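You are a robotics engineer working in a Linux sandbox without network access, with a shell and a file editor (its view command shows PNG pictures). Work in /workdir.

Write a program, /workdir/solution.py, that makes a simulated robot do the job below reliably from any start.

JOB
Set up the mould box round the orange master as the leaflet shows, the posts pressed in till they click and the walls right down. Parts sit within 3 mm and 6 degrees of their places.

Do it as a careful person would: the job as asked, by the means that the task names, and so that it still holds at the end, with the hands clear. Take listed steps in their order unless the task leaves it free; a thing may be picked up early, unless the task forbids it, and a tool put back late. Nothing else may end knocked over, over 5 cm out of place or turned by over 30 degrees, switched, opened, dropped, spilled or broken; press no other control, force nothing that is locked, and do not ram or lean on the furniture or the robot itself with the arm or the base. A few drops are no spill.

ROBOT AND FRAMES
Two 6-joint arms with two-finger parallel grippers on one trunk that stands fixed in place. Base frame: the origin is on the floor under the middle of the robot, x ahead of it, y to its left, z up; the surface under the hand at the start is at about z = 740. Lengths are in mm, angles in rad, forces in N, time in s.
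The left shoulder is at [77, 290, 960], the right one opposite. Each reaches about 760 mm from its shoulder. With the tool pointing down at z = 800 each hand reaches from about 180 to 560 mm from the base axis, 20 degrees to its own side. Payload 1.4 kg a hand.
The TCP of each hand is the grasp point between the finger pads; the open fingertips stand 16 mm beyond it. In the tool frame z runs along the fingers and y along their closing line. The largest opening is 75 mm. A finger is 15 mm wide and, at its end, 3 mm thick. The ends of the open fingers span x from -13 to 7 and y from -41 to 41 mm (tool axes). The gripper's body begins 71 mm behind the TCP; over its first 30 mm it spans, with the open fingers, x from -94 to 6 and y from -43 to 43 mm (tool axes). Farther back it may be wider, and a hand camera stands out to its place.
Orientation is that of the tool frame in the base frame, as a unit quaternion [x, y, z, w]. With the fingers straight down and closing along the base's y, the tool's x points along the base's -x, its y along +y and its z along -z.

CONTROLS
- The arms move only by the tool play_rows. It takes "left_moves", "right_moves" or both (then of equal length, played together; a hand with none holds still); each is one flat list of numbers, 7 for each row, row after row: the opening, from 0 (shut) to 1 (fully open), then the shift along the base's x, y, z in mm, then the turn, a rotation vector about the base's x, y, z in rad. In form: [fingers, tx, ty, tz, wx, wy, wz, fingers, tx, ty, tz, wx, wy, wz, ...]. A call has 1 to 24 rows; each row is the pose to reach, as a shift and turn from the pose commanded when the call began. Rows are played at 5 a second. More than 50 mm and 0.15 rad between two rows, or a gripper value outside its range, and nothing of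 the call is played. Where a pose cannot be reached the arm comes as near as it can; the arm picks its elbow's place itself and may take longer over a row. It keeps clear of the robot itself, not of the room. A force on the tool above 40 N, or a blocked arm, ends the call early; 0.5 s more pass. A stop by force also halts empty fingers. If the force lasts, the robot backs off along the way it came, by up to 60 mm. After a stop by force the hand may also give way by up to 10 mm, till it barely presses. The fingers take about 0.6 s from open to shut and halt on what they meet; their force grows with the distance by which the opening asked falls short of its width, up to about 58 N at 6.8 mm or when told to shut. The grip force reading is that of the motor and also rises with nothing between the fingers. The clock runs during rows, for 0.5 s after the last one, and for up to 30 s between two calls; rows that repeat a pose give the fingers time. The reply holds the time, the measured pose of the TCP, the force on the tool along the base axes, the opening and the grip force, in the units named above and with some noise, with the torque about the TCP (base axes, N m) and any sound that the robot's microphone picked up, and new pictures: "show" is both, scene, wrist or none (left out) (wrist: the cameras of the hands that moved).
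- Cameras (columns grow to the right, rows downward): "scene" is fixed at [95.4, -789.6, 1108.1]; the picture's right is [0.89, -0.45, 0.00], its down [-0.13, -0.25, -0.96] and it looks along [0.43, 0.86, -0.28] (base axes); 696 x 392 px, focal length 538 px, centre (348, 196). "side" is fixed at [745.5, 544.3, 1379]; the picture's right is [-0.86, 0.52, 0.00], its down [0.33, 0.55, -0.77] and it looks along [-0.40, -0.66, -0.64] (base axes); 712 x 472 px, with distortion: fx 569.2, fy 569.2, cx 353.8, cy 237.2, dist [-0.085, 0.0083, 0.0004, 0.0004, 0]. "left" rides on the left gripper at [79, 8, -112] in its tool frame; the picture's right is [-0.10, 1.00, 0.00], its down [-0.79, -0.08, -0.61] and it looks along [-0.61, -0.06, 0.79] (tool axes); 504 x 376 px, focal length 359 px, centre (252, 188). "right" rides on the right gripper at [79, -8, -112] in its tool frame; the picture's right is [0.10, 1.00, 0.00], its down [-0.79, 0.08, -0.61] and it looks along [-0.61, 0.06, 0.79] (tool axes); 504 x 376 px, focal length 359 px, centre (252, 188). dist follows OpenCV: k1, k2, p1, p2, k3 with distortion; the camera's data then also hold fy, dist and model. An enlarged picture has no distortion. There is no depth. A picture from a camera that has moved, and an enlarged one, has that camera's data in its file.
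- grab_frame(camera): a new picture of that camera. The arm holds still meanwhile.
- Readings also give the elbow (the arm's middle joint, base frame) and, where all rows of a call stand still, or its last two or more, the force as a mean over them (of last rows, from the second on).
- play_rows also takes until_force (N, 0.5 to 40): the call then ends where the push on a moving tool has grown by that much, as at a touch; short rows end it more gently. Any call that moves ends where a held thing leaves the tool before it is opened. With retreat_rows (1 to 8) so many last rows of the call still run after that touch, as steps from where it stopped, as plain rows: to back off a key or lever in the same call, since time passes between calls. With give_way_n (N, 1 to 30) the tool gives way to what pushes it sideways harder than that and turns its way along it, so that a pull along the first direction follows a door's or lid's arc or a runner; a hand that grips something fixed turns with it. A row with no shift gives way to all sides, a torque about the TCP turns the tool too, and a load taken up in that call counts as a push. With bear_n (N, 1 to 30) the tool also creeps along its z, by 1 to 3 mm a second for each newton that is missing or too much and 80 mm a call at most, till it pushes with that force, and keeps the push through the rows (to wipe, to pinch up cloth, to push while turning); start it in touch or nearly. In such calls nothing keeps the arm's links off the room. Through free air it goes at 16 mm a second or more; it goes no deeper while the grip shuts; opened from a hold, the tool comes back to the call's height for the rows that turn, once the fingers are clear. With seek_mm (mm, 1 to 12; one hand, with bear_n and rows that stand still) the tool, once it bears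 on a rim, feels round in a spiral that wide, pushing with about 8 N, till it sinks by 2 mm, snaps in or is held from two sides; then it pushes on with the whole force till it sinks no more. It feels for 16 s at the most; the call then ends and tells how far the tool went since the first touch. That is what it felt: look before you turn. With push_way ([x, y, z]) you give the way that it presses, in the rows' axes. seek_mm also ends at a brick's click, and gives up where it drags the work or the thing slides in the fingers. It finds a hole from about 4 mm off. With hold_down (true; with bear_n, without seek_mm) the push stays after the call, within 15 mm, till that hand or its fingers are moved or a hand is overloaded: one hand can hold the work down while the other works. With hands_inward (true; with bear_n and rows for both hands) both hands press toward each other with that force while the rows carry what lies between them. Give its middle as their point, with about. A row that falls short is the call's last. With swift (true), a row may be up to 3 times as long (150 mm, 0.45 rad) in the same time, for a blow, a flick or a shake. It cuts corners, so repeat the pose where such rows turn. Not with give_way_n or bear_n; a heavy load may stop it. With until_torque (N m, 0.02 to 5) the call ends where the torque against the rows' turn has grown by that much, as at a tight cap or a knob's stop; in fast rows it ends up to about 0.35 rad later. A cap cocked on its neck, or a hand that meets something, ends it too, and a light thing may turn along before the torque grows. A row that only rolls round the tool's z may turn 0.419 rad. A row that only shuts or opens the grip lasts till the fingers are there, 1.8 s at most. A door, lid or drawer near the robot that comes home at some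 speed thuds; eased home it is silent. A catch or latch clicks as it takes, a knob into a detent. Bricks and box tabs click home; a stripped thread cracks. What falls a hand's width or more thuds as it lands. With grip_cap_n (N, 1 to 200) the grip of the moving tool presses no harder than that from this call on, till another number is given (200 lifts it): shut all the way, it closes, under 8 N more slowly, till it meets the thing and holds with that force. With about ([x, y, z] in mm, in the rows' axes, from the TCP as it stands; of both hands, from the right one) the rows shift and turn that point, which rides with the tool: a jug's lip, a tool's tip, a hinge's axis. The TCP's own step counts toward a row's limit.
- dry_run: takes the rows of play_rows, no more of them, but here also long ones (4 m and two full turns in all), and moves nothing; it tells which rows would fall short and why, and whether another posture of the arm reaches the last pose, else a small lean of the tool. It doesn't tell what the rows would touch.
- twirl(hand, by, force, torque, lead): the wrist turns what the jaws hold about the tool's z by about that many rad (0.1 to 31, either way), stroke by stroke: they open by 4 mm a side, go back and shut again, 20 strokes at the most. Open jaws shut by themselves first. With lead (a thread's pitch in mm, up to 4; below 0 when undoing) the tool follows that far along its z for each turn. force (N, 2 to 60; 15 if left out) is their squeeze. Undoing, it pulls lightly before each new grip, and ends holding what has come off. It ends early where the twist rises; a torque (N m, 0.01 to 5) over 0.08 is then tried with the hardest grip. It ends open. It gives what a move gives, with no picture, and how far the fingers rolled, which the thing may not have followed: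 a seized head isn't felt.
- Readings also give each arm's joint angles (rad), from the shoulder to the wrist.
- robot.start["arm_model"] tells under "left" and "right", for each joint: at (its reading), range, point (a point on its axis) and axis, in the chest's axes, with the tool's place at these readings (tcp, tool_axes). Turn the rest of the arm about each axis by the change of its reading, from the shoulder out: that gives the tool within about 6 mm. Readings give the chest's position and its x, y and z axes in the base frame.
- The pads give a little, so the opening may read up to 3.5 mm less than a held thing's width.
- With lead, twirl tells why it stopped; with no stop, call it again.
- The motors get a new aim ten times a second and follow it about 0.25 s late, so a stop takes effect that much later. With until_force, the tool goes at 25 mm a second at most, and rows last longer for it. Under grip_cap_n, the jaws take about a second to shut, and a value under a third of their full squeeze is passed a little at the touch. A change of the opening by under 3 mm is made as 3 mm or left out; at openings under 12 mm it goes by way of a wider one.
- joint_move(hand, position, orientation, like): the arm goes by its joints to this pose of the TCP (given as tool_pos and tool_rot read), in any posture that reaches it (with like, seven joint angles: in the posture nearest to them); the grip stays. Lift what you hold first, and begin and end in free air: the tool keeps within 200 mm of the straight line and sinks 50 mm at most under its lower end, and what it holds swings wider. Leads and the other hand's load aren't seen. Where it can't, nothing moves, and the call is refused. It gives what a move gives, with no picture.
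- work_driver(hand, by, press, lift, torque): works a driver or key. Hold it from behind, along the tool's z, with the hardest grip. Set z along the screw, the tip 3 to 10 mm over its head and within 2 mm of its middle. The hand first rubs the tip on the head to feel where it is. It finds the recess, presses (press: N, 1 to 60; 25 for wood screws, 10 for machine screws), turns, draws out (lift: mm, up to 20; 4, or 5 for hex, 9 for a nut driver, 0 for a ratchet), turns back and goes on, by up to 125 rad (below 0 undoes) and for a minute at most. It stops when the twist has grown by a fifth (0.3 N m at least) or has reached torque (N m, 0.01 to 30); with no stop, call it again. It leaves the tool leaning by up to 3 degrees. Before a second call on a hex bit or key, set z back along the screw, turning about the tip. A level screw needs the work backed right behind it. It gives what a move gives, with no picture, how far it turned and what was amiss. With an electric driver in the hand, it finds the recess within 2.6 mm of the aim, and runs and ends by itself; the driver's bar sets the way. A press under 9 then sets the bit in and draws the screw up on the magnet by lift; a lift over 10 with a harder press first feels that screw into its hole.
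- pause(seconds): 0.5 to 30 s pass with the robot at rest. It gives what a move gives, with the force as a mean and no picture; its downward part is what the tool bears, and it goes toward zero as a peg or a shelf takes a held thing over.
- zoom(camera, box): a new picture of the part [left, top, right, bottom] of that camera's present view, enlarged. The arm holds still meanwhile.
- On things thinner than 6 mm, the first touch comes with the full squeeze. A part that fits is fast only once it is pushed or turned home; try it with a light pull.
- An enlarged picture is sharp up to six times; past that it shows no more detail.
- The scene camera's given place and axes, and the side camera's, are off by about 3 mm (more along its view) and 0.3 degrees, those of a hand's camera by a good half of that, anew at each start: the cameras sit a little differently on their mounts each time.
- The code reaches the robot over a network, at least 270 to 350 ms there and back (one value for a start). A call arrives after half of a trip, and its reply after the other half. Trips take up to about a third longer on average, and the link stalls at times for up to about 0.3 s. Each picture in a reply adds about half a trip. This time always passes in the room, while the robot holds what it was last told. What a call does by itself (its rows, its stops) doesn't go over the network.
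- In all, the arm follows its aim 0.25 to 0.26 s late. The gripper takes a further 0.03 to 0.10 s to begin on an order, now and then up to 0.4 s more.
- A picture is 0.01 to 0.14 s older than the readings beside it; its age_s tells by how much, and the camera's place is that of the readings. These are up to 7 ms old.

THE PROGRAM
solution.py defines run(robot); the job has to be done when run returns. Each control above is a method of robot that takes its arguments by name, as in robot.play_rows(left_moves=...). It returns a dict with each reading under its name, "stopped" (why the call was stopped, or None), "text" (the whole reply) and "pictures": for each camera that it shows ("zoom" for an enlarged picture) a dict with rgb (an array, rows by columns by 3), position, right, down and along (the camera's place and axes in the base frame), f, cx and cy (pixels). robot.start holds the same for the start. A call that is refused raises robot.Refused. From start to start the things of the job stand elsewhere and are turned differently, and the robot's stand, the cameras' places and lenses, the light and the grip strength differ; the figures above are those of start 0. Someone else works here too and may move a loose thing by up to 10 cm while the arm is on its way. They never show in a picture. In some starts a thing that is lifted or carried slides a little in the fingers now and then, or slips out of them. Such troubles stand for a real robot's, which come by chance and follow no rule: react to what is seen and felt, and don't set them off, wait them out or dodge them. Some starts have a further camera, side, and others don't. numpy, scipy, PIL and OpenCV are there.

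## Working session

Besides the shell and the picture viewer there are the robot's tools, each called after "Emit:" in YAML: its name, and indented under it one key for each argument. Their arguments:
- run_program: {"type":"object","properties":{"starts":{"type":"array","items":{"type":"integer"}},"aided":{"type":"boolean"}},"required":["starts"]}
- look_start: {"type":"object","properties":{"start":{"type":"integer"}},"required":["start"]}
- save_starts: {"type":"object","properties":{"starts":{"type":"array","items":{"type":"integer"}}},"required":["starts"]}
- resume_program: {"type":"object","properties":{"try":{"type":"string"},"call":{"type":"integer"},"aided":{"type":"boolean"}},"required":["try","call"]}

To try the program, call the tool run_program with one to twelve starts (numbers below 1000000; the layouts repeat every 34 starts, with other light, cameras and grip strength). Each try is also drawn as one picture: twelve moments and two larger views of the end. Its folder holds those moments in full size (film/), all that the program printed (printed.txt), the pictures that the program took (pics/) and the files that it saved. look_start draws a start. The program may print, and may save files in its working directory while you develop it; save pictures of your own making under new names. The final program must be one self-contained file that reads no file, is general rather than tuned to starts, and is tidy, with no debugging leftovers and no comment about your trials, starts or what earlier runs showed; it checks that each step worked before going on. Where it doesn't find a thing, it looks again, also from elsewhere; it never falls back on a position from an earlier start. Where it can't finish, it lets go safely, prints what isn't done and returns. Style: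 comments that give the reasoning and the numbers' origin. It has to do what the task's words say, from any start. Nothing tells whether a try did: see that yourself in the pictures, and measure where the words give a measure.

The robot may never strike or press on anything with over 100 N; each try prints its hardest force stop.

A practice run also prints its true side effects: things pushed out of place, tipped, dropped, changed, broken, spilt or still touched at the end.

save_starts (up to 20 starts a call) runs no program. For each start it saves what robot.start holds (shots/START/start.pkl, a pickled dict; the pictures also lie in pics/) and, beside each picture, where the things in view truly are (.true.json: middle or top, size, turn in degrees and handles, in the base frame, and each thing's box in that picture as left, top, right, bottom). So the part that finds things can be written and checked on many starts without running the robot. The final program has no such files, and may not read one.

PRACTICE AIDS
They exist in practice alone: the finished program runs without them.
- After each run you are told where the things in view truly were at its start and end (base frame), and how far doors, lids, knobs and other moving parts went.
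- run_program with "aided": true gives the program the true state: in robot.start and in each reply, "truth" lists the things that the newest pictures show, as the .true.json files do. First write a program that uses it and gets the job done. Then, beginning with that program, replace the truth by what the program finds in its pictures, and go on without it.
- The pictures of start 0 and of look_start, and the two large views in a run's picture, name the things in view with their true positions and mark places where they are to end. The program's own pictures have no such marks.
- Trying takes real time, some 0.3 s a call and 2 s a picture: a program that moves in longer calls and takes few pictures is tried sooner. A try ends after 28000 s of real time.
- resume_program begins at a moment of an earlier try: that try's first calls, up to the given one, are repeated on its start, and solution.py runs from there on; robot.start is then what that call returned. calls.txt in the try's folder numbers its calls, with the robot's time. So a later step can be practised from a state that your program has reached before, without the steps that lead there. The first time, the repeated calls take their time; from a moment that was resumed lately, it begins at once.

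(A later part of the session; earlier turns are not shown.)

Emit:
run_program:
  starts: [148,149,150,151,152,153,154,155,156,157,158,159]
  aided: true

```text
start 148: the program ran to its end; ended at 1711 s after 870 calls; force stops 0; side effects: none; picture: runs/023_start148/film.png
truly, at the start (base frame, mm): mould base plate middle [461.0, -16.0, 752.0], turned 170.0 degrees; fluted master model middle [690.0, 116.0, 756.0], turned -43.0 degrees; long white wall middle [456.0, -181.0, 774.0], turned -109.0 degrees; notched blue wall middle [502.0, -196.0, 774.0], turned -109.0 degrees; long white wall middle [547.0, -212.0, 774.0], turned -109.0 degrees; notched blue wall middle [593.0, -227.0, 774.0], turned -109.0 degrees; yellow bridge bar middle [734.0, -240.0, 749.0], turned -126.0 degrees; red pouring funnel middle [418.0, 129.0, 763.0], turned -168.0 degrees; slotted corner post middle [397.0, 275.0, 750.0], turned 34.0 degrees; slotted corner post middle [527.0, 132.0, 783.0], turned -96.0 degrees; slotted corner post middle [504.0, 329.0, 750.0], turned 84.0 degrees; slotted corner post middle [578.0, 126.0, 783.0], turned -96.0 degrees; wall holder middle [525.0, -204.0, 750.0], turned -109.0 degrees; small orange stud middle [491.0, -378.0, 760.0], turned -90.0 degrees; small orange stud middle [533.0, -378.0, 760.0], turned -90.0 degrees; large teal stud middle [491.0, -420.0, 760.0], turned -90.0 degrees
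truly, at the end (base frame, mm): mould base plate middle [461.0, -16.0, 752.0], turned 170.0 degrees; fluted master model middle [461.0, -16.0, 772.0], turned 8.0 degrees; long white wall middle [468.0, 26.0, 782.0], turned -10.0 degrees; notched blue wall middle [407.0, -6.0, 782.0], turned -100.0 degrees; long white wall middle [453.0, -57.0, 782.0], turned -10.0 degrees; notched blue wall middle [515.0, -26.0, 782.0], turned -100.0 degrees; yellow bridge bar middle [460.0, -15.0, 805.0], turned 170.0 degrees; red pouring funnel middle [460.0, -15.0, 822.0], turned 153.0 degrees; slotted corner post middle [414.0, 35.0, 780.0], turned -10.0 degrees; slotted corner post middle [523.0, 16.0, 780.0], turned -101.0 degrees; slotted corner post middle [400.0, -48.0, 780.0], turned 169.0 degrees; slotted corner post middle [508.0, -67.0, 780.0], turned -99.0 degrees; large teal stud middle [491.0, -420.0, 760.0], turned -90.0 degrees; small orange stud middle [491.0, -462.0, 760.0], turned -90.0 degrees; small orange stud middle [491.0, -378.0, 760.0], turned -90.0 degrees; stud holder middle [512.0, -420.0, 749.0], turned -90.0 degrees
cal 14 1.2 [array([-0.5,  0.2, -0.6,  0.1, -0.5,  2.8]), array([ 0.7,  0.2, -0.1,  1.6,  2. , -0.8])]
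DRILL white wall lift [ 452. -180.  821.] 493
TROUBLE Moved the white wall slipped out 496
DRILL white wall lift [ 543. -210.  809.] 571
TROUBLE Moved the white wall slipped out 574
DRILL blue wall lift [ 499. -193.  811.] 648
TROUBLE Moved the blue wall slipped out 651
DRILL blue wall lift [ 590. -227.  798.] 731
TROUBLE Moved the blue wall slipped out 757
The mould box is set up.
cpu 290 s, wall 1906 s, 870 calls {'play_rows': [468, 584.1], 'joint_move': [31, 13.4], 'grab_frame': [175, 104.4], 'zoom': [192, 124.4], 'pause': [4, 1.7]}

start 149: the program ran to its end; ended at 1701 s after 809 calls; force stops 0; side effects: none; picture: runs/023_start149/film.png
truly, at the start (base frame, mm): mould base plate middle [560.0, -39.0, 752.0], turned 72.0 degrees; fluted master model middle [354.0, -134.0, 756.0], turned 123.0 degrees; long white wall middle [473.0, -235.0, 774.0], turned -110.0 degrees; notched blue wall middle [518.0, -251.0, 774.0], turned -110.0 degrees; long white wall middle [564.0, -267.0, 774.0], turned -110.0 degrees; notched blue wall middle [609.0, -284.0, 774.0], turned -110.0 degrees; yellow bridge bar middle [480.0, 294.0, 749.0], turned 90.0 degrees; red pouring funnel middle [552.0, 347.0, 763.0], turned 102.0 degrees; slotted corner post middle [409.0, 231.0, 750.0], turned -16.0 degrees; slotted corner post middle [350.0, 132.0, 750.0], turned -117.0 degrees; slotted corner post middle [496.0, 160.0, 783.0], turned -90.0 degrees; slotted corner post middle [496.0, 108.0, 783.0], turned -90.0 degrees; post holder middle [470.0, 134.0, 750.0], turned -90.0 degrees; funnel holder middle [566.0, 205.0, 752.0], turned -90.0 degrees; wall holder middle [541.0, -259.0, 750.0], turned -110.0 degrees; small orange stud middle [441.0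, -428.0, 760.0], turned -90.0 degrees
truly, at the end (base frame, mm): mould base plate middle [560.0, -39.0, 752.0], turned 72.0 degrees; fluted master model middle [560.0, -38.0, 772.0], turned 90.0 degrees; long white wall middle [520.0, -26.0, 782.0], turned -108.0 degrees; notched blue wall middle [543.0, -91.0, 782.0], turned 162.0 degrees; long white wall middle [600.0, -51.0, 782.0], turned -108.0 degrees; notched blue wall middle [630.0, -291.0, 762.0], turned -111.0 degrees; yellow bridge bar middle [480.0, 294.0, 749.0], turned 90.0 degrees; red pouring funnel middle [552.0, 347.0, 763.0], turned 102.0 degrees; slotted corner post middle [503.0, -78.0, 780.0], turned 162.0 degrees; slotted corner post middle [538.0, 27.0, 780.0], turned 162.0 degrees; slotted corner post middle [583.0, -104.0, 780.0], turned -109.0 degrees; slotted corner post middle [617.0, 1.0, 780.0], turned -109.0 degrees; small orange stud middle [441.0, -428.0, 760.0], turned -90.0 degrees; large teal stud middle [441.0, -470.0, 760.0], turned -90.0 degrees; small orange stud middle [441.0, -512.0, 760.0], turned -90.0 degrees; stud holder middle [462.0, -470.0, 749.0], turned -90.0 degrees
cal 14 1.1 [array([ 0.3,  0.2, -0.7,  1.5, -0.3,  2.2]), array([ 0.1,  0. , -0.6, -1.4,  0. , -3.8])]
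TROUBLE Trouble the post isn't under the hand 302
TROUBLE Moved the post isn't where it was 312
DRILL white wall lift [ 561. -267.  805.] 496
TROUBLE Moved the white wall slipped out 499
DRILL white wall lift [ 468. -234.  793.] 559
DRILL blue wall lift [ 603. -283.  812.] 598
TROUBLE Moved the blue wall slipped out 601
TROUBLE Moved no way was found to move a blue wall 647
TROUBLE Moved no way was found to move a blue wall 662
TROUBLE Moved no way was found to move a blue wall 675
TROUBLE Moved no way was found to move a blue wall 688
TROUBLE Moved no way was found to move a blue wall 701
TROUBLE Moved no way was found to move a blue wall 714
TROUBLE Moved no way was found to move a blue wall 727
TROUBLE Moved no way was found to move a blue wall 740
TROUBLE Moved no way was found to move a blue wall 753
TROUBLE Moved no way was found to move a blue wall 766
TROUBLE Moved no way was found to move a blue wall 779
TROUBLE Moved no way was found to move a blue wall 792
TROUBLE Moved no way was found to move a blue wall 805
Stopped: no way was found to move a blue wall.
Not built in: 1 x blue wall, 1 x bridge, 1 x funnel.
cpu 380 s, wall 1983 s, 809 calls {'play_rows': [422, 492.3], 'joint_move': [27, 10.8], 'grab_frame': [186, 101.6], 'zoom': [171, 108.5], 'pause': [3, 1.2]}

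start 150: the program ran to its end; ended at 3032 s after 1469 calls; force stops 0; side effects: mould bridge is still touched; picture: runs/023_start150/film.png
truly, at the start (base frame, mm): mould base plate middle [390.0, 48.0, 752.0], turned -165.0 degrees; fluted master model middle [562.0, 92.0, 756.0], turned 113.0 degrees; long white wall middle [341.0, -140.0, 774.0], turned -112.0 degrees; notched blue wall middle [386.0, -158.0, 774.0], turned -112.0 degrees; long white wall middle [431.0, -176.0, 774.0], turned -112.0 degrees; notched blue wall middle [475.0, -194.0, 774.0], turned -112.0 degrees; yellow bridge bar middle [625.0, 165.0, 749.0], turned -93.0 degrees; red pouring funnel middle [534.0, 435.0, 763.0], turned 62.0 degrees; slotted corner post middle [357.0, 296.0, 750.0], turned 53.0 degrees; slotted corner post middle [335.0, 229.0, 750.0], turned -156.0 degrees; slotted corner post middle [478.0, 319.0, 750.0], turned 176.0 degrees; slotted corner post middle [478.0, 214.0, 783.0], turned -90.0 degrees; post holder middle [452.0, 240.0, 750.0], turned -90.0 degrees; wall holder middle [408.0, -167.0, 750.0], turned -112.0 degrees; funnel holder middle [566.0, 305.0, 752.0], turned -90.0 degrees; small orange stud middle [441.0, -328.0, 760.0], turned -90.0 degrees
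truly, at the end (base frame, mm): mould base plate middle [390.0, 48.0, 752.0], turned -165.0 degrees; fluted master model middle [390.0, 48.0, 772.0], turned 158.0 degrees; long white wall middle [379.0, 88.0, 782.0], turned 15.0 degrees; notched blue wall middle [444.0, 63.0, 782.0], turned -75.0 degrees; long white wall middle [401.0, 7.0, 782.0], turned -165.0 degrees; notched blue wall middle [338.0, 34.0, 782.0], turned -75.0 degrees; yellow bridge bar middle [296.0, 437.0, 943.0], turned -148.0 degrees; red pouring funnel middle [534.0, 435.0, 763.0], turned 62.0 degrees; slotted corner post middle [327.0, 75.0, 780.0], turned 105.0 degrees; slotted corner post middle [433.0, 103.0, 780.0], turned 105.0 degrees; slotted corner post middle [348.0, -7.0, 780.0], turned 105.0 degrees; slotted corner post middle [454.0, 21.0, 780.0], turned -165.0 degrees; small orange stud middle [441.0, -412.0, 760.0], turned -90.0 degrees; large teal stud middle [441.0, -370.0, 760.0], turned -90.0 degrees; small orange stud middle [441.0, -328.0, 760.0], turned -90.0 degrees; large teal stud middle [483.0, -412.0, 760.0], turned -90.0 degrees
cal 14 1.4 [array([-0.6,  0.1, -0.6,  2. , -2.1,  2.7]), array([ 0.3,  0.5, -0.5, -0.5,  1.4, -5.9])]
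DRILL white wall way [ 355. -119.  867.] 535
TROUBLE Moved the white wall slipped out 538
TROUBLE Trouble the right hand has met something 558
TROUBLE Moved no way was found to move a white wall 598
TROUBLE Moved no way was found to move a white wall 613
TROUBLE Moved no way was found to move a white wall 625
TROUBLE Moved no way was found to move a white wall 637
DRILL white wall lift [371. -49. 943.] 679
TROUBLE Moved the white wall slipped out 682
DRILL blue wall lift [ 386. -154.  824.] 778
TROUBLE Moved the blue wall slipped out 781
TROUBLE Trouble the blue wall has slid in the fingers 810
TROUBLE Trouble the blue wall has slid in the fingers 820
DRILL blue wall lift [ 472. -190.  795.] 913
TROUBLE Moved the blue wall slipped out 916
TROUBLE Trouble the bridge didn't go in 1046
TROUBLE Trouble the bridge didn't go in 1124
TROUBLE Trouble the bridge didn't go in 1223
TROUBLE Trouble the bridge didn't go in 1291
TROUBLE Trouble the bridge didn't go in 1394
TROUBLE Trouble the bridge didn't go in 1461
Stopped: the bridge didn't go in.
Not built in: 1 x bridge, 1 x funnel.
cpu 540 s, wall 2970 s, 1469 calls {'play_rows': [791, 1081.8], 'joint_move': [41, 17.6], 'grab_frame': [297, 172.2], 'zoom': [336, 214.6], 'pause': [4, 1.4]}

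start 151: the program ran to its end; ended at 1694 s after 852 calls; force stops 0; side effects: none; picture: runs/023_start151/film.png
truly, at the start (base frame, mm): mould base plate middle [366.0, 9.0, 752.0], turned 176.0 degrees; fluted master model middle [594.0, 1.0, 756.0], turned -83.0 degrees; long white wall middle [380.0, -183.0, 774.0], turned -119.0 degrees; notched blue wall middle [422.0, -206.0, 774.0], turned -119.0 degrees; long white wall middle [464.0, -230.0, 774.0], turned -119.0 degrees; notched blue wall middle [506.0, -253.0, 774.0], turned -119.0 degrees; yellow bridge bar middle [613.0, -125.0, 749.0], turned -112.0 degrees; red pouring funnel middle [708.0, 290.0, 763.0], turned 158.0 degrees; slotted corner post middle [344.0, 234.0, 750.0], turned -13.0 degrees; slotted corner post middle [371.0, 189.0, 750.0], turned 177.0 degrees; slotted corner post middle [486.0, 184.0, 783.0], turned -104.0 degrees; slotted corner post middle [473.0, 134.0, 783.0], turned -104.0 degrees; wall holder middle [443.0, -218.0, 750.0], turned -119.0 degrees; small orange stud middle [441.0, -378.0, 760.0], turned -90.0 degrees; small orange stud middle [483.0, -378.0, 760.0], turned -90.0 degrees; teal t-shirt middle [371.0, 739.0, 766.0], its own corners (two of the hem, then the upper outer ends) [[389.0, 731.0, 741.0], [355.0, 790.0, 741.0], [333.0, 826.0, 745.0], [437.0, 666.0, 741.0]], the middle of its top edge [371.0, 854.0, 741.0], 24% lying open
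truly, at the end (base frame, mm): mould base plate middle [366.0, 9.0, 752.0], turned 176.0 degrees; fluted master model middle [367.0, 9.0, 772.0], turned -73.0 degrees; long white wall middle [369.0, 51.0, 782.0], turned 176.0 degrees; notched blue wall middle [421.0, 5.0, 782.0], turned -94.0 degrees; long white wall middle [363.0, -33.0, 782.0], turned 176.0 degrees; notched blue wall middle [311.0, 13.0, 782.0], turned -94.0 degrees; yellow bridge bar middle [366.0, 9.0, 805.0], turned 176.0 degrees; red pouring funnel middle [367.0, 9.0, 822.0], turned 144.0 degrees; slotted corner post middle [314.0, 55.0, 780.0], turned -94.0 degrees; slotted corner post middle [309.0, -29.0, 780.0], turned 177.0 degrees; slotted corner post middle [418.0, -37.0, 780.0], turned -94.0 degrees; slotted corner post middle [424.0, 47.0, 780.0], turned -94.0 degrees; small orange stud middle [441.0, -462.0, 760.0], turned -90.0 degrees; large teal stud middle [441.0, -420.0, 760.0], turned -90.0 degrees; small orange stud middle [441.0, -378.0, 760.0], turned -90.0 degrees; stud holder middle [462.0, -420.0, 749.0], turned -90.0 degrees
cal 14 2.1 [array([-0.7,  0.1,  0.1, -1. , -1.2, -1. ]), array([-0.4, -0. , -0.1, -0.1, -0.4, -3.2])]
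TROUBLE Moved the post slipped out 403
DRILL white wall lift [ 378. -185.  800.] 545
DRILL white wall lift [ 459. -232.  790.] 591
DRILL blue wall lift [ 418. -208.  812.] 632
TROUBLE Moved the blue wall slipped out 635
DRILL blue wall way [ 472. -170.  869.] 710
TROUBLE Moved the blue wall slipped out 713
The mould box is set up.
cpu 236 s, wall 1650 s, 852 calls {'play_rows': [448, 562.3], 'joint_move': [34, 14.5], 'grab_frame': [158, 94.3], 'zoom': [208, 143.3], 'pause': [4, 2.1]}

start 152: the program ran to its end; ended at 1515 s after 808 calls; force stops 0; side effects: none; picture: runs/023_start152/film.png
truly, at the start (base frame, mm): mould base plate middle [491.0, 58.0, 752.0], turned -114.0 degrees; fluted master model middle [341.0, -16.0, 756.0], turned -70.0 degrees; long white wall middle [389.0, -128.0, 774.0], turned -100.0 degrees; notched blue wall middle [436.0, -136.0, 774.0], turned -100.0 degrees; long white wall middle [483.0, -144.0, 774.0], turned -100.0 degrees; notched blue wall middle [530.0, -152.0, 774.0], turned -100.0 degrees; yellow bridge bar middle [650.0, 39.0, 749.0], turned 69.0 degrees; red pouring funnel middle [577.0, 397.0, 763.0], turned -67.0 degrees; slotted corner post middle [372.0, 302.0, 750.0], turned 41.0 degrees; slotted corner post middle [366.0, 258.0, 750.0], turned 160.0 degrees; slotted corner post middle [472.0, 346.0, 750.0], turned -79.0 degrees; slotted corner post middle [478.0, 211.0, 783.0], turned -95.0 degrees; small orange stud middle [441.0, -412.0, 760.0], turned -90.0 degrees; large teal stud middle [441.0, -370.0, 760.0], turned -90.0 degrees; small orange stud middle [441.0, -328.0, 760.0], turned -90.0 degrees; large teal stud middle [483.0, -412.0, 760.0], turned -90.0 degrees
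truly, at the end (base frame, mm): mould base plate middle [491.0, 58.0, 752.0], turned -114.0 degrees; fluted master model middle [490.0, 58.0, 772.0], turned 146.0 degrees; long white wall middle [529.0, 41.0, 782.0], turned -114.0 degrees; notched blue wall middle [513.0, 108.0, 782.0], turned -24.0 degrees; long white wall middle [452.0, 75.0, 782.0], turned -114.0 degrees; notched blue wall middle [468.0, 8.0, 782.0], turned -24.0 degrees; yellow bridge bar middle [490.0, 59.0, 805.0], turned 66.0 degrees; red pouring funnel middle [489.0, 59.0, 822.0], turned -106.0 degrees; slotted corner post middle [475.0, 125.0, 780.0], turned 65.0 degrees; slotted corner post middle [430.0, 25.0, 780.0], turned 156.0 degrees; slotted corner post middle [506.0, -10.0, 780.0], turned 66.0 degrees; slotted corner post middle [552.0, 91.0, 780.0], turned -115.0 degrees; small orange stud middle [441.0, -412.0, 760.0], turned -90.0 degrees; large teal stud middle [441.0, -370.0, 760.0], turned -90.0 degrees; small orange stud middle [441.0, -328.0, 760.0], turned -90.0 degrees; large teal stud middle [483.0, -412.0, 760.0], turned -90.0 degrees
cal 14 1.5 [array([-0.1, -0. , -0.5, -1.4, -1.4,  2.7]), array([ 0.6, -0. , -0.3,  0.8,  0.8, -2.2])]
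DRILL white wall lift [ 385. -130.  799.] 525
DRILL white wall lift [ 477. -144.  798.] 569
DRILL blue wall lift [ 433. -135.  791.] 611
DRILL blue wall lift [ 525. -153.  816.] 650
TROUBLE Moved the blue wall slipped out 653
The mould box is set up.
cpu 172 s, wall 1449 s, 808 calls {'play_rows': [411, 524.7], 'joint_move': [30, 13.7], 'grab_frame': [153, 91.5], 'zoom': [210, 143.4], 'pause': [4, 2.3]}

start 153: the program ran to its end; ended at 1698 s after 808 calls; force stops 0; side effects: none; picture: runs/023_start153/film.png
truly, at the start (base frame, mm): mould base plate middle [506.0, 110.0, 752.0], turned 180.0 degrees; fluted master model middle [608.0, 243.0, 756.0], turned 160.0 degrees; long white wall middle [391.0, -46.0, 774.0], turned -110.0 degrees; notched blue wall middle [436.0, -62.0, 774.0], turned -110.0 degrees; long white wall middle [481.0, -79.0, 774.0], turned -110.0 degrees; notched blue wall middle [526.0, -95.0, 774.0], turned -110.0 degrees; yellow bridge bar middle [662.0, 43.0, 749.0], turned 82.0 degrees; red pouring funnel middle [687.0, 462.0, 763.0], turned 97.0 degrees; slotted corner post middle [417.0, 336.0, 750.0], turned 17.0 degrees; slotted corner post middle [385.0, 268.0, 750.0], turned 66.0 degrees; slotted corner post middle [495.0, 389.0, 750.0], turned 87.0 degrees; slotted corner post middle [528.0, 264.0, 783.0], turned -90.0 degrees; small orange stud middle [491.0, -362.0, 760.0], turned -90.0 degrees; post holder middle [502.0, 290.0, 750.0], turned -90.0 degrees; large teal stud middle [491.0, -320.0, 760.0], turned -90.0 degrees; small orange stud middle [491.0, -278.0, 760.0], turned -90.0 degrees
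truly, at the end (base frame, mm): mould base plate middle [506.0, 110.0, 752.0], turned 180.0 degrees; fluted master model middle [506.0, 110.0, 772.0], turned 160.0 degrees; long white wall middle [506.0, 152.0, 782.0], turned -1.0 degrees; notched blue wall middle [451.0, 111.0, 782.0], turned -90.0 degrees; long white wall middle [506.0, 68.0, 782.0], turned 180.0 degrees; notched blue wall middle [561.0, 110.0, 782.0], turned -90.0 degrees; yellow bridge bar middle [505.0, 110.0, 805.0], turned 180.0 degrees; red pouring funnel middle [506.0, 110.0, 822.0], turned 81.0 degrees; slotted corner post middle [451.0, 68.0, 780.0], turned 179.0 degrees; slotted corner post middle [561.0, 152.0, 780.0], turned 179.0 degrees; slotted corner post middle [451.0, 152.0, 780.0], turned 90.0 degrees; slotted corner post middle [561.0, 68.0, 780.0], turned -91.0 degrees; small orange stud middle [491.0, -362.0, 760.0], turned -90.0 degrees; large teal stud middle [491.0, -320.0, 760.0], turned -90.0 degrees; large teal stud middle [533.0, -362.0, 760.0], turned -90.0 degrees; small orange stud middle [491.0, -278.0, 760.0], turned -90.0 degrees
cal 14 1.1 [array([ 0.3, -0.2, -0.5, -2.2,  0.5,  2.8]), array([ 0.5,  0.4, -0.5, -0.6,  1.7,  3.3])]
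DRILL white wall lift [477. -79. 805.] 442
TROUBLE Moved the white wall slipped out 461
DRILL white wall lift [387. -45. 790.] 494
DRILL blue wall lift [433. -61. 793.] 534
DRILL blue wall lift [341. 107. 946.] 595
TROUBLE Moved the blue wall slipped out 598
TROUBLE Trouble the bridge lies otherwise than it did 702
TROUBLE Moved the bridge isn't under the hand 712
The mould box is set up.
cpu 271 s, wall 1805 s, 808 calls {'play_rows': [425, 540.5], 'joint_move': [34, 16.1], 'grab_frame': [155, 93.3], 'zoom': [190, 127.4], 'pause': [4, 2.1]}

start 154: the program ran to its end; ended at 1428 s after 753 calls; force stops 0; side effects: none; picture: runs/023_start154/film.png
truly, at the start (base frame, mm): mould base plate middle [349.0, 4.0, 752.0], turned 3.0 degrees; fluted master model middle [435.0, 304.0, 756.0], turned 47.0 degrees; long white wall middle [467.0, -166.0, 774.0], turned -118.0 degrees; notched blue wall middle [510.0, -188.0, 774.0], turned -118.0 degrees; long white wall middle [552.0, -210.0, 774.0], turned -118.0 degrees; notched blue wall middle [595.0, -233.0, 774.0], turned -118.0 degrees; yellow bridge bar middle [581.0, 62.0, 749.0], turned -2.0 degrees; red pouring funnel middle [612.0, 137.0, 763.0], turned -86.0 degrees; slotted corner post middle [329.0, 183.0, 750.0], turned -162.0 degrees; slotted corner post middle [358.0, 118.0, 750.0], turned -13.0 degrees; slotted corner post middle [478.0, 216.0, 783.0], turned -90.0 degrees; slotted corner post middle [478.0, 164.0, 783.0], turned -90.0 degrees; post holder middle [452.0, 190.0, 750.0], turned -90.0 degrees; small orange stud middle [441.0, -462.0, 760.0], turned -90.0 degrees; large teal stud middle [441.0, -420.0, 760.0], turned -90.0 degrees; small orange stud middle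 [441.0, -378.0, 760.0], turned -90.0 degrees
truly, at the end (base frame, mm): mould base plate middle [349.0, 4.0, 752.0], turned 3.0 degrees; fluted master model middle [349.0, 5.0, 772.0], turned 50.0 degrees; long white wall middle [352.0, -37.0, 782.0], turned -177.0 degrees; notched blue wall middle [404.0, 8.0, 782.0], turned -87.0 degrees; long white wall middle [347.0, 46.0, 782.0], turned -177.0 degrees; notched blue wall middle [294.0, 2.0, 782.0], turned -87.0 degrees; yellow bridge bar middle [348.0, 5.0, 805.0], turned 3.0 degrees; red pouring funnel middle [348.0, 5.0, 822.0], turned -38.0 degrees; slotted corner post middle [402.0, 49.0, 780.0], turned -177.0 degrees; slotted corner post middle [407.0, -35.0, 780.0], turned -177.0 degrees; slotted corner post middle [297.0, -40.0, 780.0], turned 3.0 degrees; slotted corner post middle [292.0, 43.0, 780.0], turned -87.0 degrees; large teal stud middle [441.0, -420.0, 760.0], turned -90.0 degrees; small orange stud middle [441.0, -462.0, 760.0], turned -90.0 degrees; small orange stud middle [441.0, -378.0, 760.0], turned -90.0 degrees; stud holder middle [462.0, -420.0, 749.0], turned -90.0 degrees
cal 14 2.0 [array([ 0.1, -0.1, -0.3,  0.8,  0.7,  0.9]), array([-0.3,  0.3, -0. ,  2.3,  0.3, -1.3])]
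DRILL white wall lift [ 465. -166.  791.] 446
DRILL white wall lift [ 548. -210.  787.] 489
DRILL blue wall way [421. -71. 872.] 529
TROUBLE Moved the blue wall slipped out 532
TROUBLE Trouble the blue wall isn't under the hand 550
TROUBLE Moved the blue wall isn't where it was 556
DRILL blue wall lift [ 590. -234.  788.] 634
The mould box is set up.
cpu 170 s, wall 1385 s, 753 calls {'play_rows': [381, 495.2], 'joint_move': [30, 13.1], 'grab_frame': [142, 88.0], 'zoom': [196, 133.6], 'pause': [4, 2.0]}

start 155: the program ran to its end; ended at 1765 s after 816 calls; force stops 0; side effects: none; picture: runs/023_start155/film.png
truly, at the start (base frame, mm): mould base plate middle [369.0, -19.0, 752.0], turned 11.0 degrees; fluted master model middle [665.0, 190.0, 756.0], turned 57.0 degrees; long white wall middle [325.0, -269.0, 774.0], turned -62.0 degrees; notched blue wall middle [367.0, -246.0, 774.0], turned -62.0 degrees; long white wall middle [409.0, -223.0, 774.0], turned -62.0 degrees; notched blue wall middle [452.0, -200.0, 774.0], turned -62.0 degrees; yellow bridge bar middle [586.0, -103.0, 749.0], turned 98.0 degrees; red pouring funnel middle [647.0, 14.0, 763.0], turned -103.0 degrees; slotted corner post middle [348.0, 130.0, 750.0], turned -167.0 degrees; slotted corner post middle [437.0, 155.0, 783.0], turned -91.0 degrees; slotted corner post middle [490.0, 206.0, 783.0], turned -91.0 degrees; slotted corner post middle [489.0, 154.0, 783.0], turned -91.0 degrees; wall holder middle [388.0, -235.0, 750.0], turned -62.0 degrees; small orange stud middle [441.0, -428.0, 760.0], turned -90.0 degrees; small orange stud middle [483.0, -428.0, 760.0], turned -90.0 degrees; teal t-shirt middle [371.0, 689.0, 766.0], its own corners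 (two of the hem, then the upper outer ends) [[389.0, 681.0, 741.0], [355.0, 740.0, 741.0], [333.0, 776.0, 745.0], [437.0, 616.0, 741.0]], the middle of its top edge [371.0, 804.0, 741.0], 24% lying open
truly, at the end (base frame, mm): mould base plate middle [369.0, -19.0, 752.0], turned 11.0 degrees; fluted master model middle [369.0, -18.0, 772.0], turned 37.0 degrees; long white wall middle [376.0, -60.0, 782.0], turned 11.0 degrees; notched blue wall middle [315.0, -28.0, 782.0], turned -79.0 degrees; long white wall middle [361.0, 23.0, 782.0], turned 11.0 degrees; notched blue wall middle [423.0, -8.0, 782.0], turned 101.0 degrees; yellow bridge bar middle [368.0, -18.0, 805.0], turned -170.0 degrees; red pouring funnel middle [368.0, -18.0, 822.0], turned -48.0 degrees; slotted corner post middle [323.0, -70.0, 780.0], turned 100.0 degrees; slotted corner post middle [415.0, 33.0, 780.0], turned -80.0 degrees; slotted corner post middle [307.0, 13.0, 780.0], turned 11.0 degrees; slotted corner post middle [431.0, -50.0, 780.0], turned -169.0 degrees; small orange stud middle [441.0, -428.0, 760.0], turned -90.0 degrees; large teal stud middle [441.0, -470.0, 760.0], turned -90.0 degrees; small orange stud middle [441.0, -512.0, 760.0], turned -90.0 degrees; stud holder middle [462.0, -470.0, 749.0], turned -90.0 degrees
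cal 14 1.5 [array([ 0.1,  0. , -0.6, -2. , -0.3,  1.1]), array([ 0.3,  0.2, -0.3,  2.1,  0.9, -0.2])]
DRILL white wall lift [ 407. -225.  811.] 413
TROUBLE Moved the white wall slipped out 416
DRILL white wall lift [ 322. -270.  812.] 491
TROUBLE Moved the white wall slipped out 494
DRILL blue wall lift [ 445. -204.  810.] 567
TROUBLE Moved the blue wall slipped out 570
DRILL blue wall lift [ 367. -248.  809.] 651
TROUBLE Moved the blue wall slipped out 654
The mould box is set up.
cpu 272 s, wall 1799 s, 816 calls {'play_rows': [442, 564.8], 'joint_move': [32, 13.4], 'grab_frame': [154, 94.0], 'zoom': [184, 124.6], 'pause': [4, 1.5]}

start 156: the program crashed; ended at 1611 s after 705 calls; force stops 0; side effects: none; picture: runs/023_start156/film.png
truly, at the start (base frame, mm): mould base plate middle [469.0, 10.0, 752.0], turned -90.0 degrees; fluted master model middle [603.0, 4.0, 756.0], turned -88.0 degrees; long white wall middle [461.0, -222.0, 774.0], turned -86.0 degrees; notched blue wall middle [509.0, -219.0, 774.0], turned -86.0 degrees; long white wall middle [556.0, -216.0, 774.0], turned -86.0 degrees; notched blue wall middle [604.0, -213.0, 774.0], turned -86.0 degrees; yellow bridge bar middle [292.0, 18.0, 749.0], turned 21.0 degrees; red pouring funnel middle [454.0, 291.0, 763.0], turned 89.0 degrees; slotted corner post middle [351.0, 264.0, 750.0], turned 177.0 degrees; slotted corner post middle [333.0, 189.0, 750.0], turned 161.0 degrees; slotted corner post middle [480.0, 210.0, 783.0], turned -82.0 degrees; slotted corner post middle [487.0, 159.0, 783.0], turned -82.0 degrees; post holder middle [458.0, 181.0, 750.0], turned -82.0 degrees; small orange stud middle [441.0, -462.0, 760.0], turned -90.0 degrees; large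 teal stud middle [441.0, -420.0, 760.0], turned -90.0 degrees; small orange stud middle [441.0, -378.0, 760.0], turned -90.0 degrees
truly, at the end (base frame, mm): mould base plate middle [469.0, 10.0, 752.0], turned -90.0 degrees; fluted master model middle [468.0, 10.0, 772.0], turned -131.0 degrees; long white wall middle [461.0, -222.0, 774.0], turned -85.0 degrees; notched blue wall middle [509.0, -219.0, 774.0], turned -86.0 degrees; long white wall middle [427.0, 10.0, 782.0], turned -90.0 degrees; notched blue wall middle [605.0, -212.0, 774.0], turned -86.0 degrees; yellow bridge bar middle [292.0, 18.0, 749.0], turned 21.0 degrees; red pouring funnel middle [454.0, 291.0, 763.0], turned 89.0 degrees; slotted corner post middle [427.0, 65.0, 780.0], turned 180.0 degrees; slotted corner post middle [427.0, -45.0, 780.0], turned 180.0 degrees; slotted corner post middle [511.0, 65.0, 780.0], turned 180.0 degrees; slotted corner post middle [511.0, -45.0, 780.0], turned -91.0 degrees; wall holder middle [533.0, -217.0, 750.0], turned -86.0 degrees; mould box leaflet middle [772.0, 77.0, 873.0], turned -82.0 degrees; post holder middle [457.0, 181.0, 750.0], turned -82.0 degrees; yellow centre cover middle [579.0, -365.0, 745.0], turned -90.0 degrees
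cal 14 1.1 [array([ 0.5, -0. , -0.1,  0.8,  1.4, -2.5]), array([ 0.3,  0.2, -1.3, -3.5, -1.1, -1.8])]
DRILL white wall lift [ 557. -218.  785.] 493
DRILL white wall lift [ 459. -222.  822.] 538
TROUBLE Moved the white wall slipped out 541
TROUBLE Trouble the white wall wasn't gripped 562
TROUBLE Moved the white wall wasn't gripped 572
TROUBLE Moved the white wall isn't where it was 585
TROUBLE Trouble the white wall wasn't gripped 608
TROUBLE Moved the white wall isn't where it was 616
TROUBLE Moved no way was found to move a white wall 624
TROUBLE Trouble the white wall isn't under the hand 640
TROUBLE Moved the white wall isn't under the hand 648
TROUBLE Moved no way was found to move a white wall 663
TROUBLE Moved the white wall isn't where it was 679
TROUBLE Moved the white wall isn't where it was 694
WATCHDOG
  File "<frozen runpy>", line 203, in _run_module_as_main
  File "<frozen runpy>", line 88, in _run_code
  File "solution.py", line 2653, in run
    _run(L)
  File "solution.py", line 2572, in run
    job.work()
  File "solution.py", line 2530, in work
    self.recover(trouble)
  File "solution.py", line 2504, in recover
    if not self.find_strays():
  File "solution.py", line 2068, in find_strays
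    return bool(strays) and all([self.seek(thing.kind, thing.middle[:2] + round_about) for thing in strays])
  File "solution.py", line 2048, in seek
    for score, T in search(screened(arm.picture()), kind, at, 200, 4.0, 4, kind.falls()):
  File "solution.py", line 985, in search
    found = matches(view, kind, rests or kind.rests, centre, radius, slack, most)
  File "solution.py", line 978, in matches
    scores = edge_scores(view, kind, T, some, int(np.clip(round(0.7 * slack * scale), 1, 8))) * np.sqrt(colour)
  File "solution.py", line 947, in edge_scores
    layer = np.round(np.arctan2(u - u1, v1 - v) / (np.pi / 8)) % 8

start 157: the program ran to its end; ended at 1901 s after 935 calls; force stops 0; side effects: none; picture: runs/023_start157/film.png
truly, at the start (base frame, mm): mould base plate middle [392.0, 46.0, 752.0], turned -23.0 degrees; fluted master model middle [586.0, 53.0, 756.0], turned 145.0 degrees; long white wall middle [371.0, -195.0, 774.0], turned -65.0 degrees; notched blue wall middle [415.0, -174.0, 774.0], turned -65.0 degrees; long white wall middle [458.0, -154.0, 774.0], turned -65.0 degrees; notched blue wall middle [502.0, -133.0, 774.0], turned -65.0 degrees; yellow bridge bar middle [648.0, 217.0, 749.0], turned 75.0 degrees; red pouring funnel middle [289.0, 198.0, 763.0], turned 142.0 degrees; slotted corner post middle [393.0, 355.0, 750.0], turned 139.0 degrees; slotted corner post middle [432.0, 207.0, 783.0], turned -86.0 degrees; slotted corner post middle [449.0, 318.0, 750.0], turned -1.0 degrees; slotted corner post middle [484.0, 211.0, 783.0], turned -86.0 degrees; wall holder middle [437.0, -164.0, 750.0], turned -65.0 degrees; post holder middle [456.0, 235.0, 750.0], turned -86.0 degrees; small orange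 stud middle [441.0, -328.0, 760.0], turned -90.0 degrees; funnel holder middle [566.0, 305.0, 752.0], turned -90.0 degrees
truly, at the end (base frame, mm): mould base plate middle [392.0, 46.0, 752.0], turned -23.0 degrees; fluted master model middle [392.0, 46.0, 772.0], turned 151.0 degrees; long white wall middle [376.0, 8.0, 782.0], turned -24.0 degrees; notched blue wall middle [342.0, 68.0, 782.0], turned 67.0 degrees; long white wall middle [409.0, 85.0, 782.0], turned -23.0 degrees; notched blue wall middle [443.0, 25.0, 782.0], turned -113.0 degrees; yellow bridge bar middle [392.0, 47.0, 805.0], turned -23.0 degrees; red pouring funnel middle [391.0, 47.0, 822.0], turned 117.0 degrees; slotted corner post middle [358.0, 107.0, 780.0], turned 67.0 degrees; slotted corner post middle [426.0, -14.0, 780.0], turned 67.0 degrees; slotted corner post middle [325.0, 29.0, 780.0], turned 67.0 degrees; slotted corner post middle [459.0, 63.0, 780.0], turned -113.0 degrees; small orange stud middle [441.0, -412.0, 760.0], turned -90.0 degrees; large teal stud middle [441.0, -370.0, 760.0], turned -90.0 degrees; small orange stud middle [441.0, -328.0, 760.0], turned -90.0 degrees; large teal stud middle [483.0, -412.0, 760.0], turned -90.0 degrees
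cal 14 1.2 [array([-0.1, -0.1, -0.2, -0.1,  0.6, -0.1]), array([0.3, 0.2, 0.1, 0.5, 1.8, 0.6])]
DRILL white wall lift [ 454. -157.  806.] 535
TROUBLE Moved the white wall slipped out 538
DRILL white wall lift [ 368. -196.  792.] 613
DRILL blue wall lift [ 498. -137.  815.] 653
TROUBLE Moved the blue wall slipped out 656
TROUBLE Moved no way was found to move a blue wall 716
TROUBLE Moved no way was found to move a blue wall 731
DRILL blue wall lift [456.  75. 971.] 770
TROUBLE Moved the blue wall slipped out 773
The mould box is set up.
cpu 262 s, wall 1851 s, 935 calls {'play_rows': [485, 577.4], 'joint_move': [31, 12.5], 'grab_frame': [183, 108.3], 'zoom': [232, 142.5], 'pause': [4, 1.4]}

start 158: the program ran to its end; ended at 1787 s after 820 calls; force stops 0; side effects: none; picture: runs/023_start158/film.png
truly, at the start (base frame, mm): mould base plate middle [479.0, 19.0, 752.0], turned -104.0 degrees; fluted master model middle [624.0, -27.0, 756.0], turned -173.0 degrees; long white wall middle [468.0, -157.0, 774.0], turned -101.0 degrees; notched blue wall middle [515.0, -166.0, 774.0], turned -101.0 degrees; long white wall middle [562.0, -175.0, 774.0], turned -101.0 degrees; notched blue wall middle [609.0, -184.0, 774.0], turned -101.0 degrees; yellow bridge bar middle [643.0, 134.0, 749.0], turned 85.0 degrees; red pouring funnel middle [263.0, 165.0, 763.0], turned -13.0 degrees; slotted corner post middle [360.0, 264.0, 750.0], turned 101.0 degrees; slotted corner post middle [349.0, 95.0, 750.0], turned -113.0 degrees; slotted corner post middle [484.0, 258.0, 783.0], turned -84.0 degrees; slotted corner post middle [489.0, 207.0, 783.0], turned -84.0 degrees; post holder middle [461.0, 230.0, 750.0], turned -84.0 degrees; small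 orange stud middle [441.0, -462.0, 760.0], turned -90.0 degrees; large teal stud middle [441.0, -420.0, 760.0], turned -90.0 degrees; small orange stud middle [441.0, -378.0, 760.0], turned -90.0 degrees
truly, at the end (base frame, mm): mould base plate middle [479.0, 19.0, 752.0], turned -104.0 degrees; fluted master model middle [478.0, 19.0, 772.0], turned 172.0 degrees; long white wall middle [438.0, 30.0, 782.0], turned -104.0 degrees; notched blue wall middle [479.0, -76.0, 755.0], turned 169.0 degrees; long white wall middle [519.0, 9.0, 782.0], turned -104.0 degrees; notched blue wall middle [465.0, -34.0, 782.0], turned 165.0 degrees; yellow bridge bar middle [643.0, 134.0, 749.0], turned 85.0 degrees; red pouring funnel middle [263.0, 165.0, 763.0], turned -13.0 degrees; slotted corner post middle [452.0, 83.0, 780.0], turned 165.0 degrees; slotted corner post middle [424.0, -23.0, 780.0], turned 165.0 degrees; slotted corner post middle [533.0, 62.0, 780.0], turned -105.0 degrees; slotted corner post middle [506.0, -44.0, 780.0], turned -104.0 degrees; large teal stud middle [441.0, -420.0, 760.0], turned -90.0 degrees; small orange stud middle [441.0, -462.0, 760.0], turned -90.0 degrees; small orange stud middle [441.0, -378.0, 760.0], turned -90.0 degrees; stud holder middle [462.0, -420.0, 749.0], turned -90.0 degrees
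cal 14 1.5 [array([ 0.2,  0.1, -0.1,  0.8,  0.5,  3.4]), array([-0.6,  0.7, -0.3,  1. , -1.4, -0.3])]
DRILL white wall lift [ 464. -158.  806.] 449
TROUBLE Moved the white wall slipped out 452
DRILL white wall way [544. -71. 869.] 529
TROUBLE Moved the white wall slipped out 532
DRILL blue wall way [476. -96. 870.] 598
TROUBLE Moved the blue wall slipped out 601
TROUBLE Trouble the blue wall wasn't gripped 660
TROUBLE Moved no way was found to move a blue wall 663
TROUBLE Moved no way was found to move a blue wall 676
TROUBLE Moved no way was found to move a blue wall 688
TROUBLE Moved no way was found to move a blue wall 701
TROUBLE Moved no way was found to move a blue wall 713
TROUBLE Moved no way was found to move a blue wall 726
TROUBLE Moved no way was found to move a blue wall 738
TROUBLE Moved no way was found to move a blue wall 751
TROUBLE Moved no way was found to move a blue wall 764
TROUBLE Moved no way was found to move a blue wall 777
TROUBLE Moved no way was found to move a blue wall 790
TROUBLE Moved no way was found to move a blue wall 803
TROUBLE Moved no way was found to move a blue wall 816
Stopped: no way was found to move a blue wall.
Not built in: 1 x blue wall, 1 x bridge, 1 x funnel.
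cpu 496 s, wall 2153 s, 820 calls {'play_rows': [430, 521.0], 'joint_move': [25, 10.2], 'grab_frame': [182, 101.3], 'zoom': [180, 116.0], 'pause': [3, 1.2]}

start 159: the program ran to its end; ended at 1572 s after 798 calls; force stops 0; side effects: none; picture: runs/023_start159/film.png
truly, at the start (base frame, mm): mould base plate middle [362.0, 40.0, 752.0], turned -172.0 degrees; fluted master model middle [620.0, 157.0, 756.0], turned -21.0 degrees; long white wall middle [440.0, -192.0, 774.0], turned -97.0 degrees; notched blue wall middle [488.0, -198.0, 774.0], turned -97.0 degrees; long white wall middle [536.0, -203.0, 774.0], turned -97.0 degrees; notched blue wall middle [583.0, -209.0, 774.0], turned -97.0 degrees; yellow bridge bar middle [548.0, -33.0, 749.0], turned -115.0 degrees; red pouring funnel middle [640.0, -1.0, 763.0], turned -170.0 degrees; slotted corner post middle [340.0, 207.0, 750.0], turned -54.0 degrees; slotted corner post middle [426.0, 164.0, 783.0], turned -90.0 degrees; slotted corner post middle [453.0, 307.0, 750.0], turned -39.0 degrees; slotted corner post middle [478.0, 164.0, 783.0], turned -90.0 degrees; post holder middle [452.0, 190.0, 750.0], turned -90.0 degrees; funnel holder middle [566.0, 255.0, 752.0], turned -90.0 degrees; small orange stud middle [441.0, -462.0, 760.0], turned -90.0 degrees; large teal stud middle [441.0, -420.0, 760.0], turned -90.0 degrees
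truly, at the end (base frame, mm): mould base plate middle [362.0, 40.0, 752.0], turned -172.0 degrees; fluted master model middle [361.0, 40.0, 772.0], turned 2.0 degrees; long white wall middle [355.0, 82.0, 782.0], turned 8.0 degrees; notched blue wall middle [307.0, 33.0, 782.0], turned -82.0 degrees; long white wall middle [367.0, -2.0, 782.0], turned 8.0 degrees; notched blue wall middle [416.0, 48.0, 782.0], turned -82.0 degrees; yellow bridge bar middle [361.0, 41.0, 805.0], turned -172.0 degrees; red pouring funnel middle [360.0, 41.0, 822.0], turned -100.0 degrees; slotted corner post middle [302.0, 74.0, 780.0], turned 97.0 degrees; slotted corner post middle [411.0, 89.0, 780.0], turned -172.0 degrees; slotted corner post middle [313.0, -9.0, 780.0], turned -82.0 degrees; slotted corner post middle [422.0, 6.0, 780.0], turned -172.0 degrees; small orange stud middle [441.0, -462.0, 760.0], turned -90.0 degrees; large teal stud middle [441.0, -420.0, 760.0], turned -90.0 degrees; small orange stud middle [441.0, -378.0, 760.0], turned -90.0 degrees; stud holder middle [462.0, -420.0, 749.0], turned -90.0 degrees
cal 14 1.6 [array([-0.5,  0.8, -1.1,  4.1, -1.8, -0.3]), array([-0.8,  1. , -0.5, -2.2, -1.8, -0.1])]
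DRILL white wall lift [ 436. -195.  822.] 447
TROUBLE Moved the white wall slipped out 450
DRILL white wall way [ 519. -177.  873.] 531
TROUBLE Moved the white wall slipped out 534
DRILL blue wall way [408. -55. 867.] 593
TROUBLE Moved the blue wall slipped out 596
DRILL blue wall way [ 567. -180.  869.] 658
TROUBLE Moved the blue wall slipped out 661
The mould box is set up.
cpu 271 s, wall 1752 s, 798 calls {'play_rows': [419, 511.9], 'joint_move': [33, 13.7], 'grab_frame': [152, 89.7], 'zoom': [190, 126.0], 'pause': [4, 1.5]}
```

```bash
cd /workdir; ls; wc -l src/*.py; cat build.sh final.sh
```

```text
__pycache__
build.sh
cal0.pkl
cals.pkl
data.py
dev.py
ed.py
exp1.py
exp10.py
exp11.py
exp12.py
exp13.py
exp2.py
exp3.py
exp4.py
exp5.py
exp6.py
exp7.py
exp8.py
exp9.py
exp_base.py
feas.py
feas2.py
feas3.py
final.sh
floors.pkl
h_job_v1.py
leaf.pkl
m1.py
m2.py
m3.py
m4.py
m5.py
m6.py
m7.py
m8.py
maps.py
mont.py
nl.py
offs.pkl
ov.py
pics
plate_par.pkl
plate_sg.pkl
q.py
runs
search.pkl
shots
sight.pkl
solution.py
src
src_v2
src_v3
src_v4
src_v5
src_v6
st.py
start0
t1.py
t10.py
t11.py
t12.py
t13.py
t14.py
t15.py
t16.py
t17.py
t18.py
t19.py
t2.py
t20.py
t21.py
t22.py
t23.py
t24.py
t25.py
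t26.py
t27.py
t28.py
t29.py
t3.py
t30.py
t31.py
t32.py
t33.py
t34.py
t35.py
t36.py
t37.py
t38.py
t39.py
t4.py
t40.py
t41.py
t42.py
t43.py
t44.py
t45.py
t46.py
t47.py
t48.py
t49.py
t5.py
t50.py
t51.py
t52.py
t53.py
t54.py
t55.py
t6.py
t7.py
t8.py
t9.py
tr.py
truth.py
   191 src/a_kin.py
   342 src/b_vision.py
   337 src/c_parts.py
   179 src/d_find.py
    53 src/dev_log.py
   319 src/e_plan.py
   283 src/f_arm.py
   417 src/g_scene.py
   510 src/h_job.py
  2631 total
#!/bin/sh
# build.sh [extra files...]: development build with the logging wrapper
cd /workdir && cat src/[a-z]_*.py "$@" src/dev_log.py > solution.py && python3 -m py_compile solution.py
#!/bin/sh
# final.sh: the delivered file, without the development lines
cd /workdir && cat src/[a-z]_*.py | grep -v '#DEV$' > ${1:-solution.py} && python3 -m py_compile ${1:-solution.py}
```

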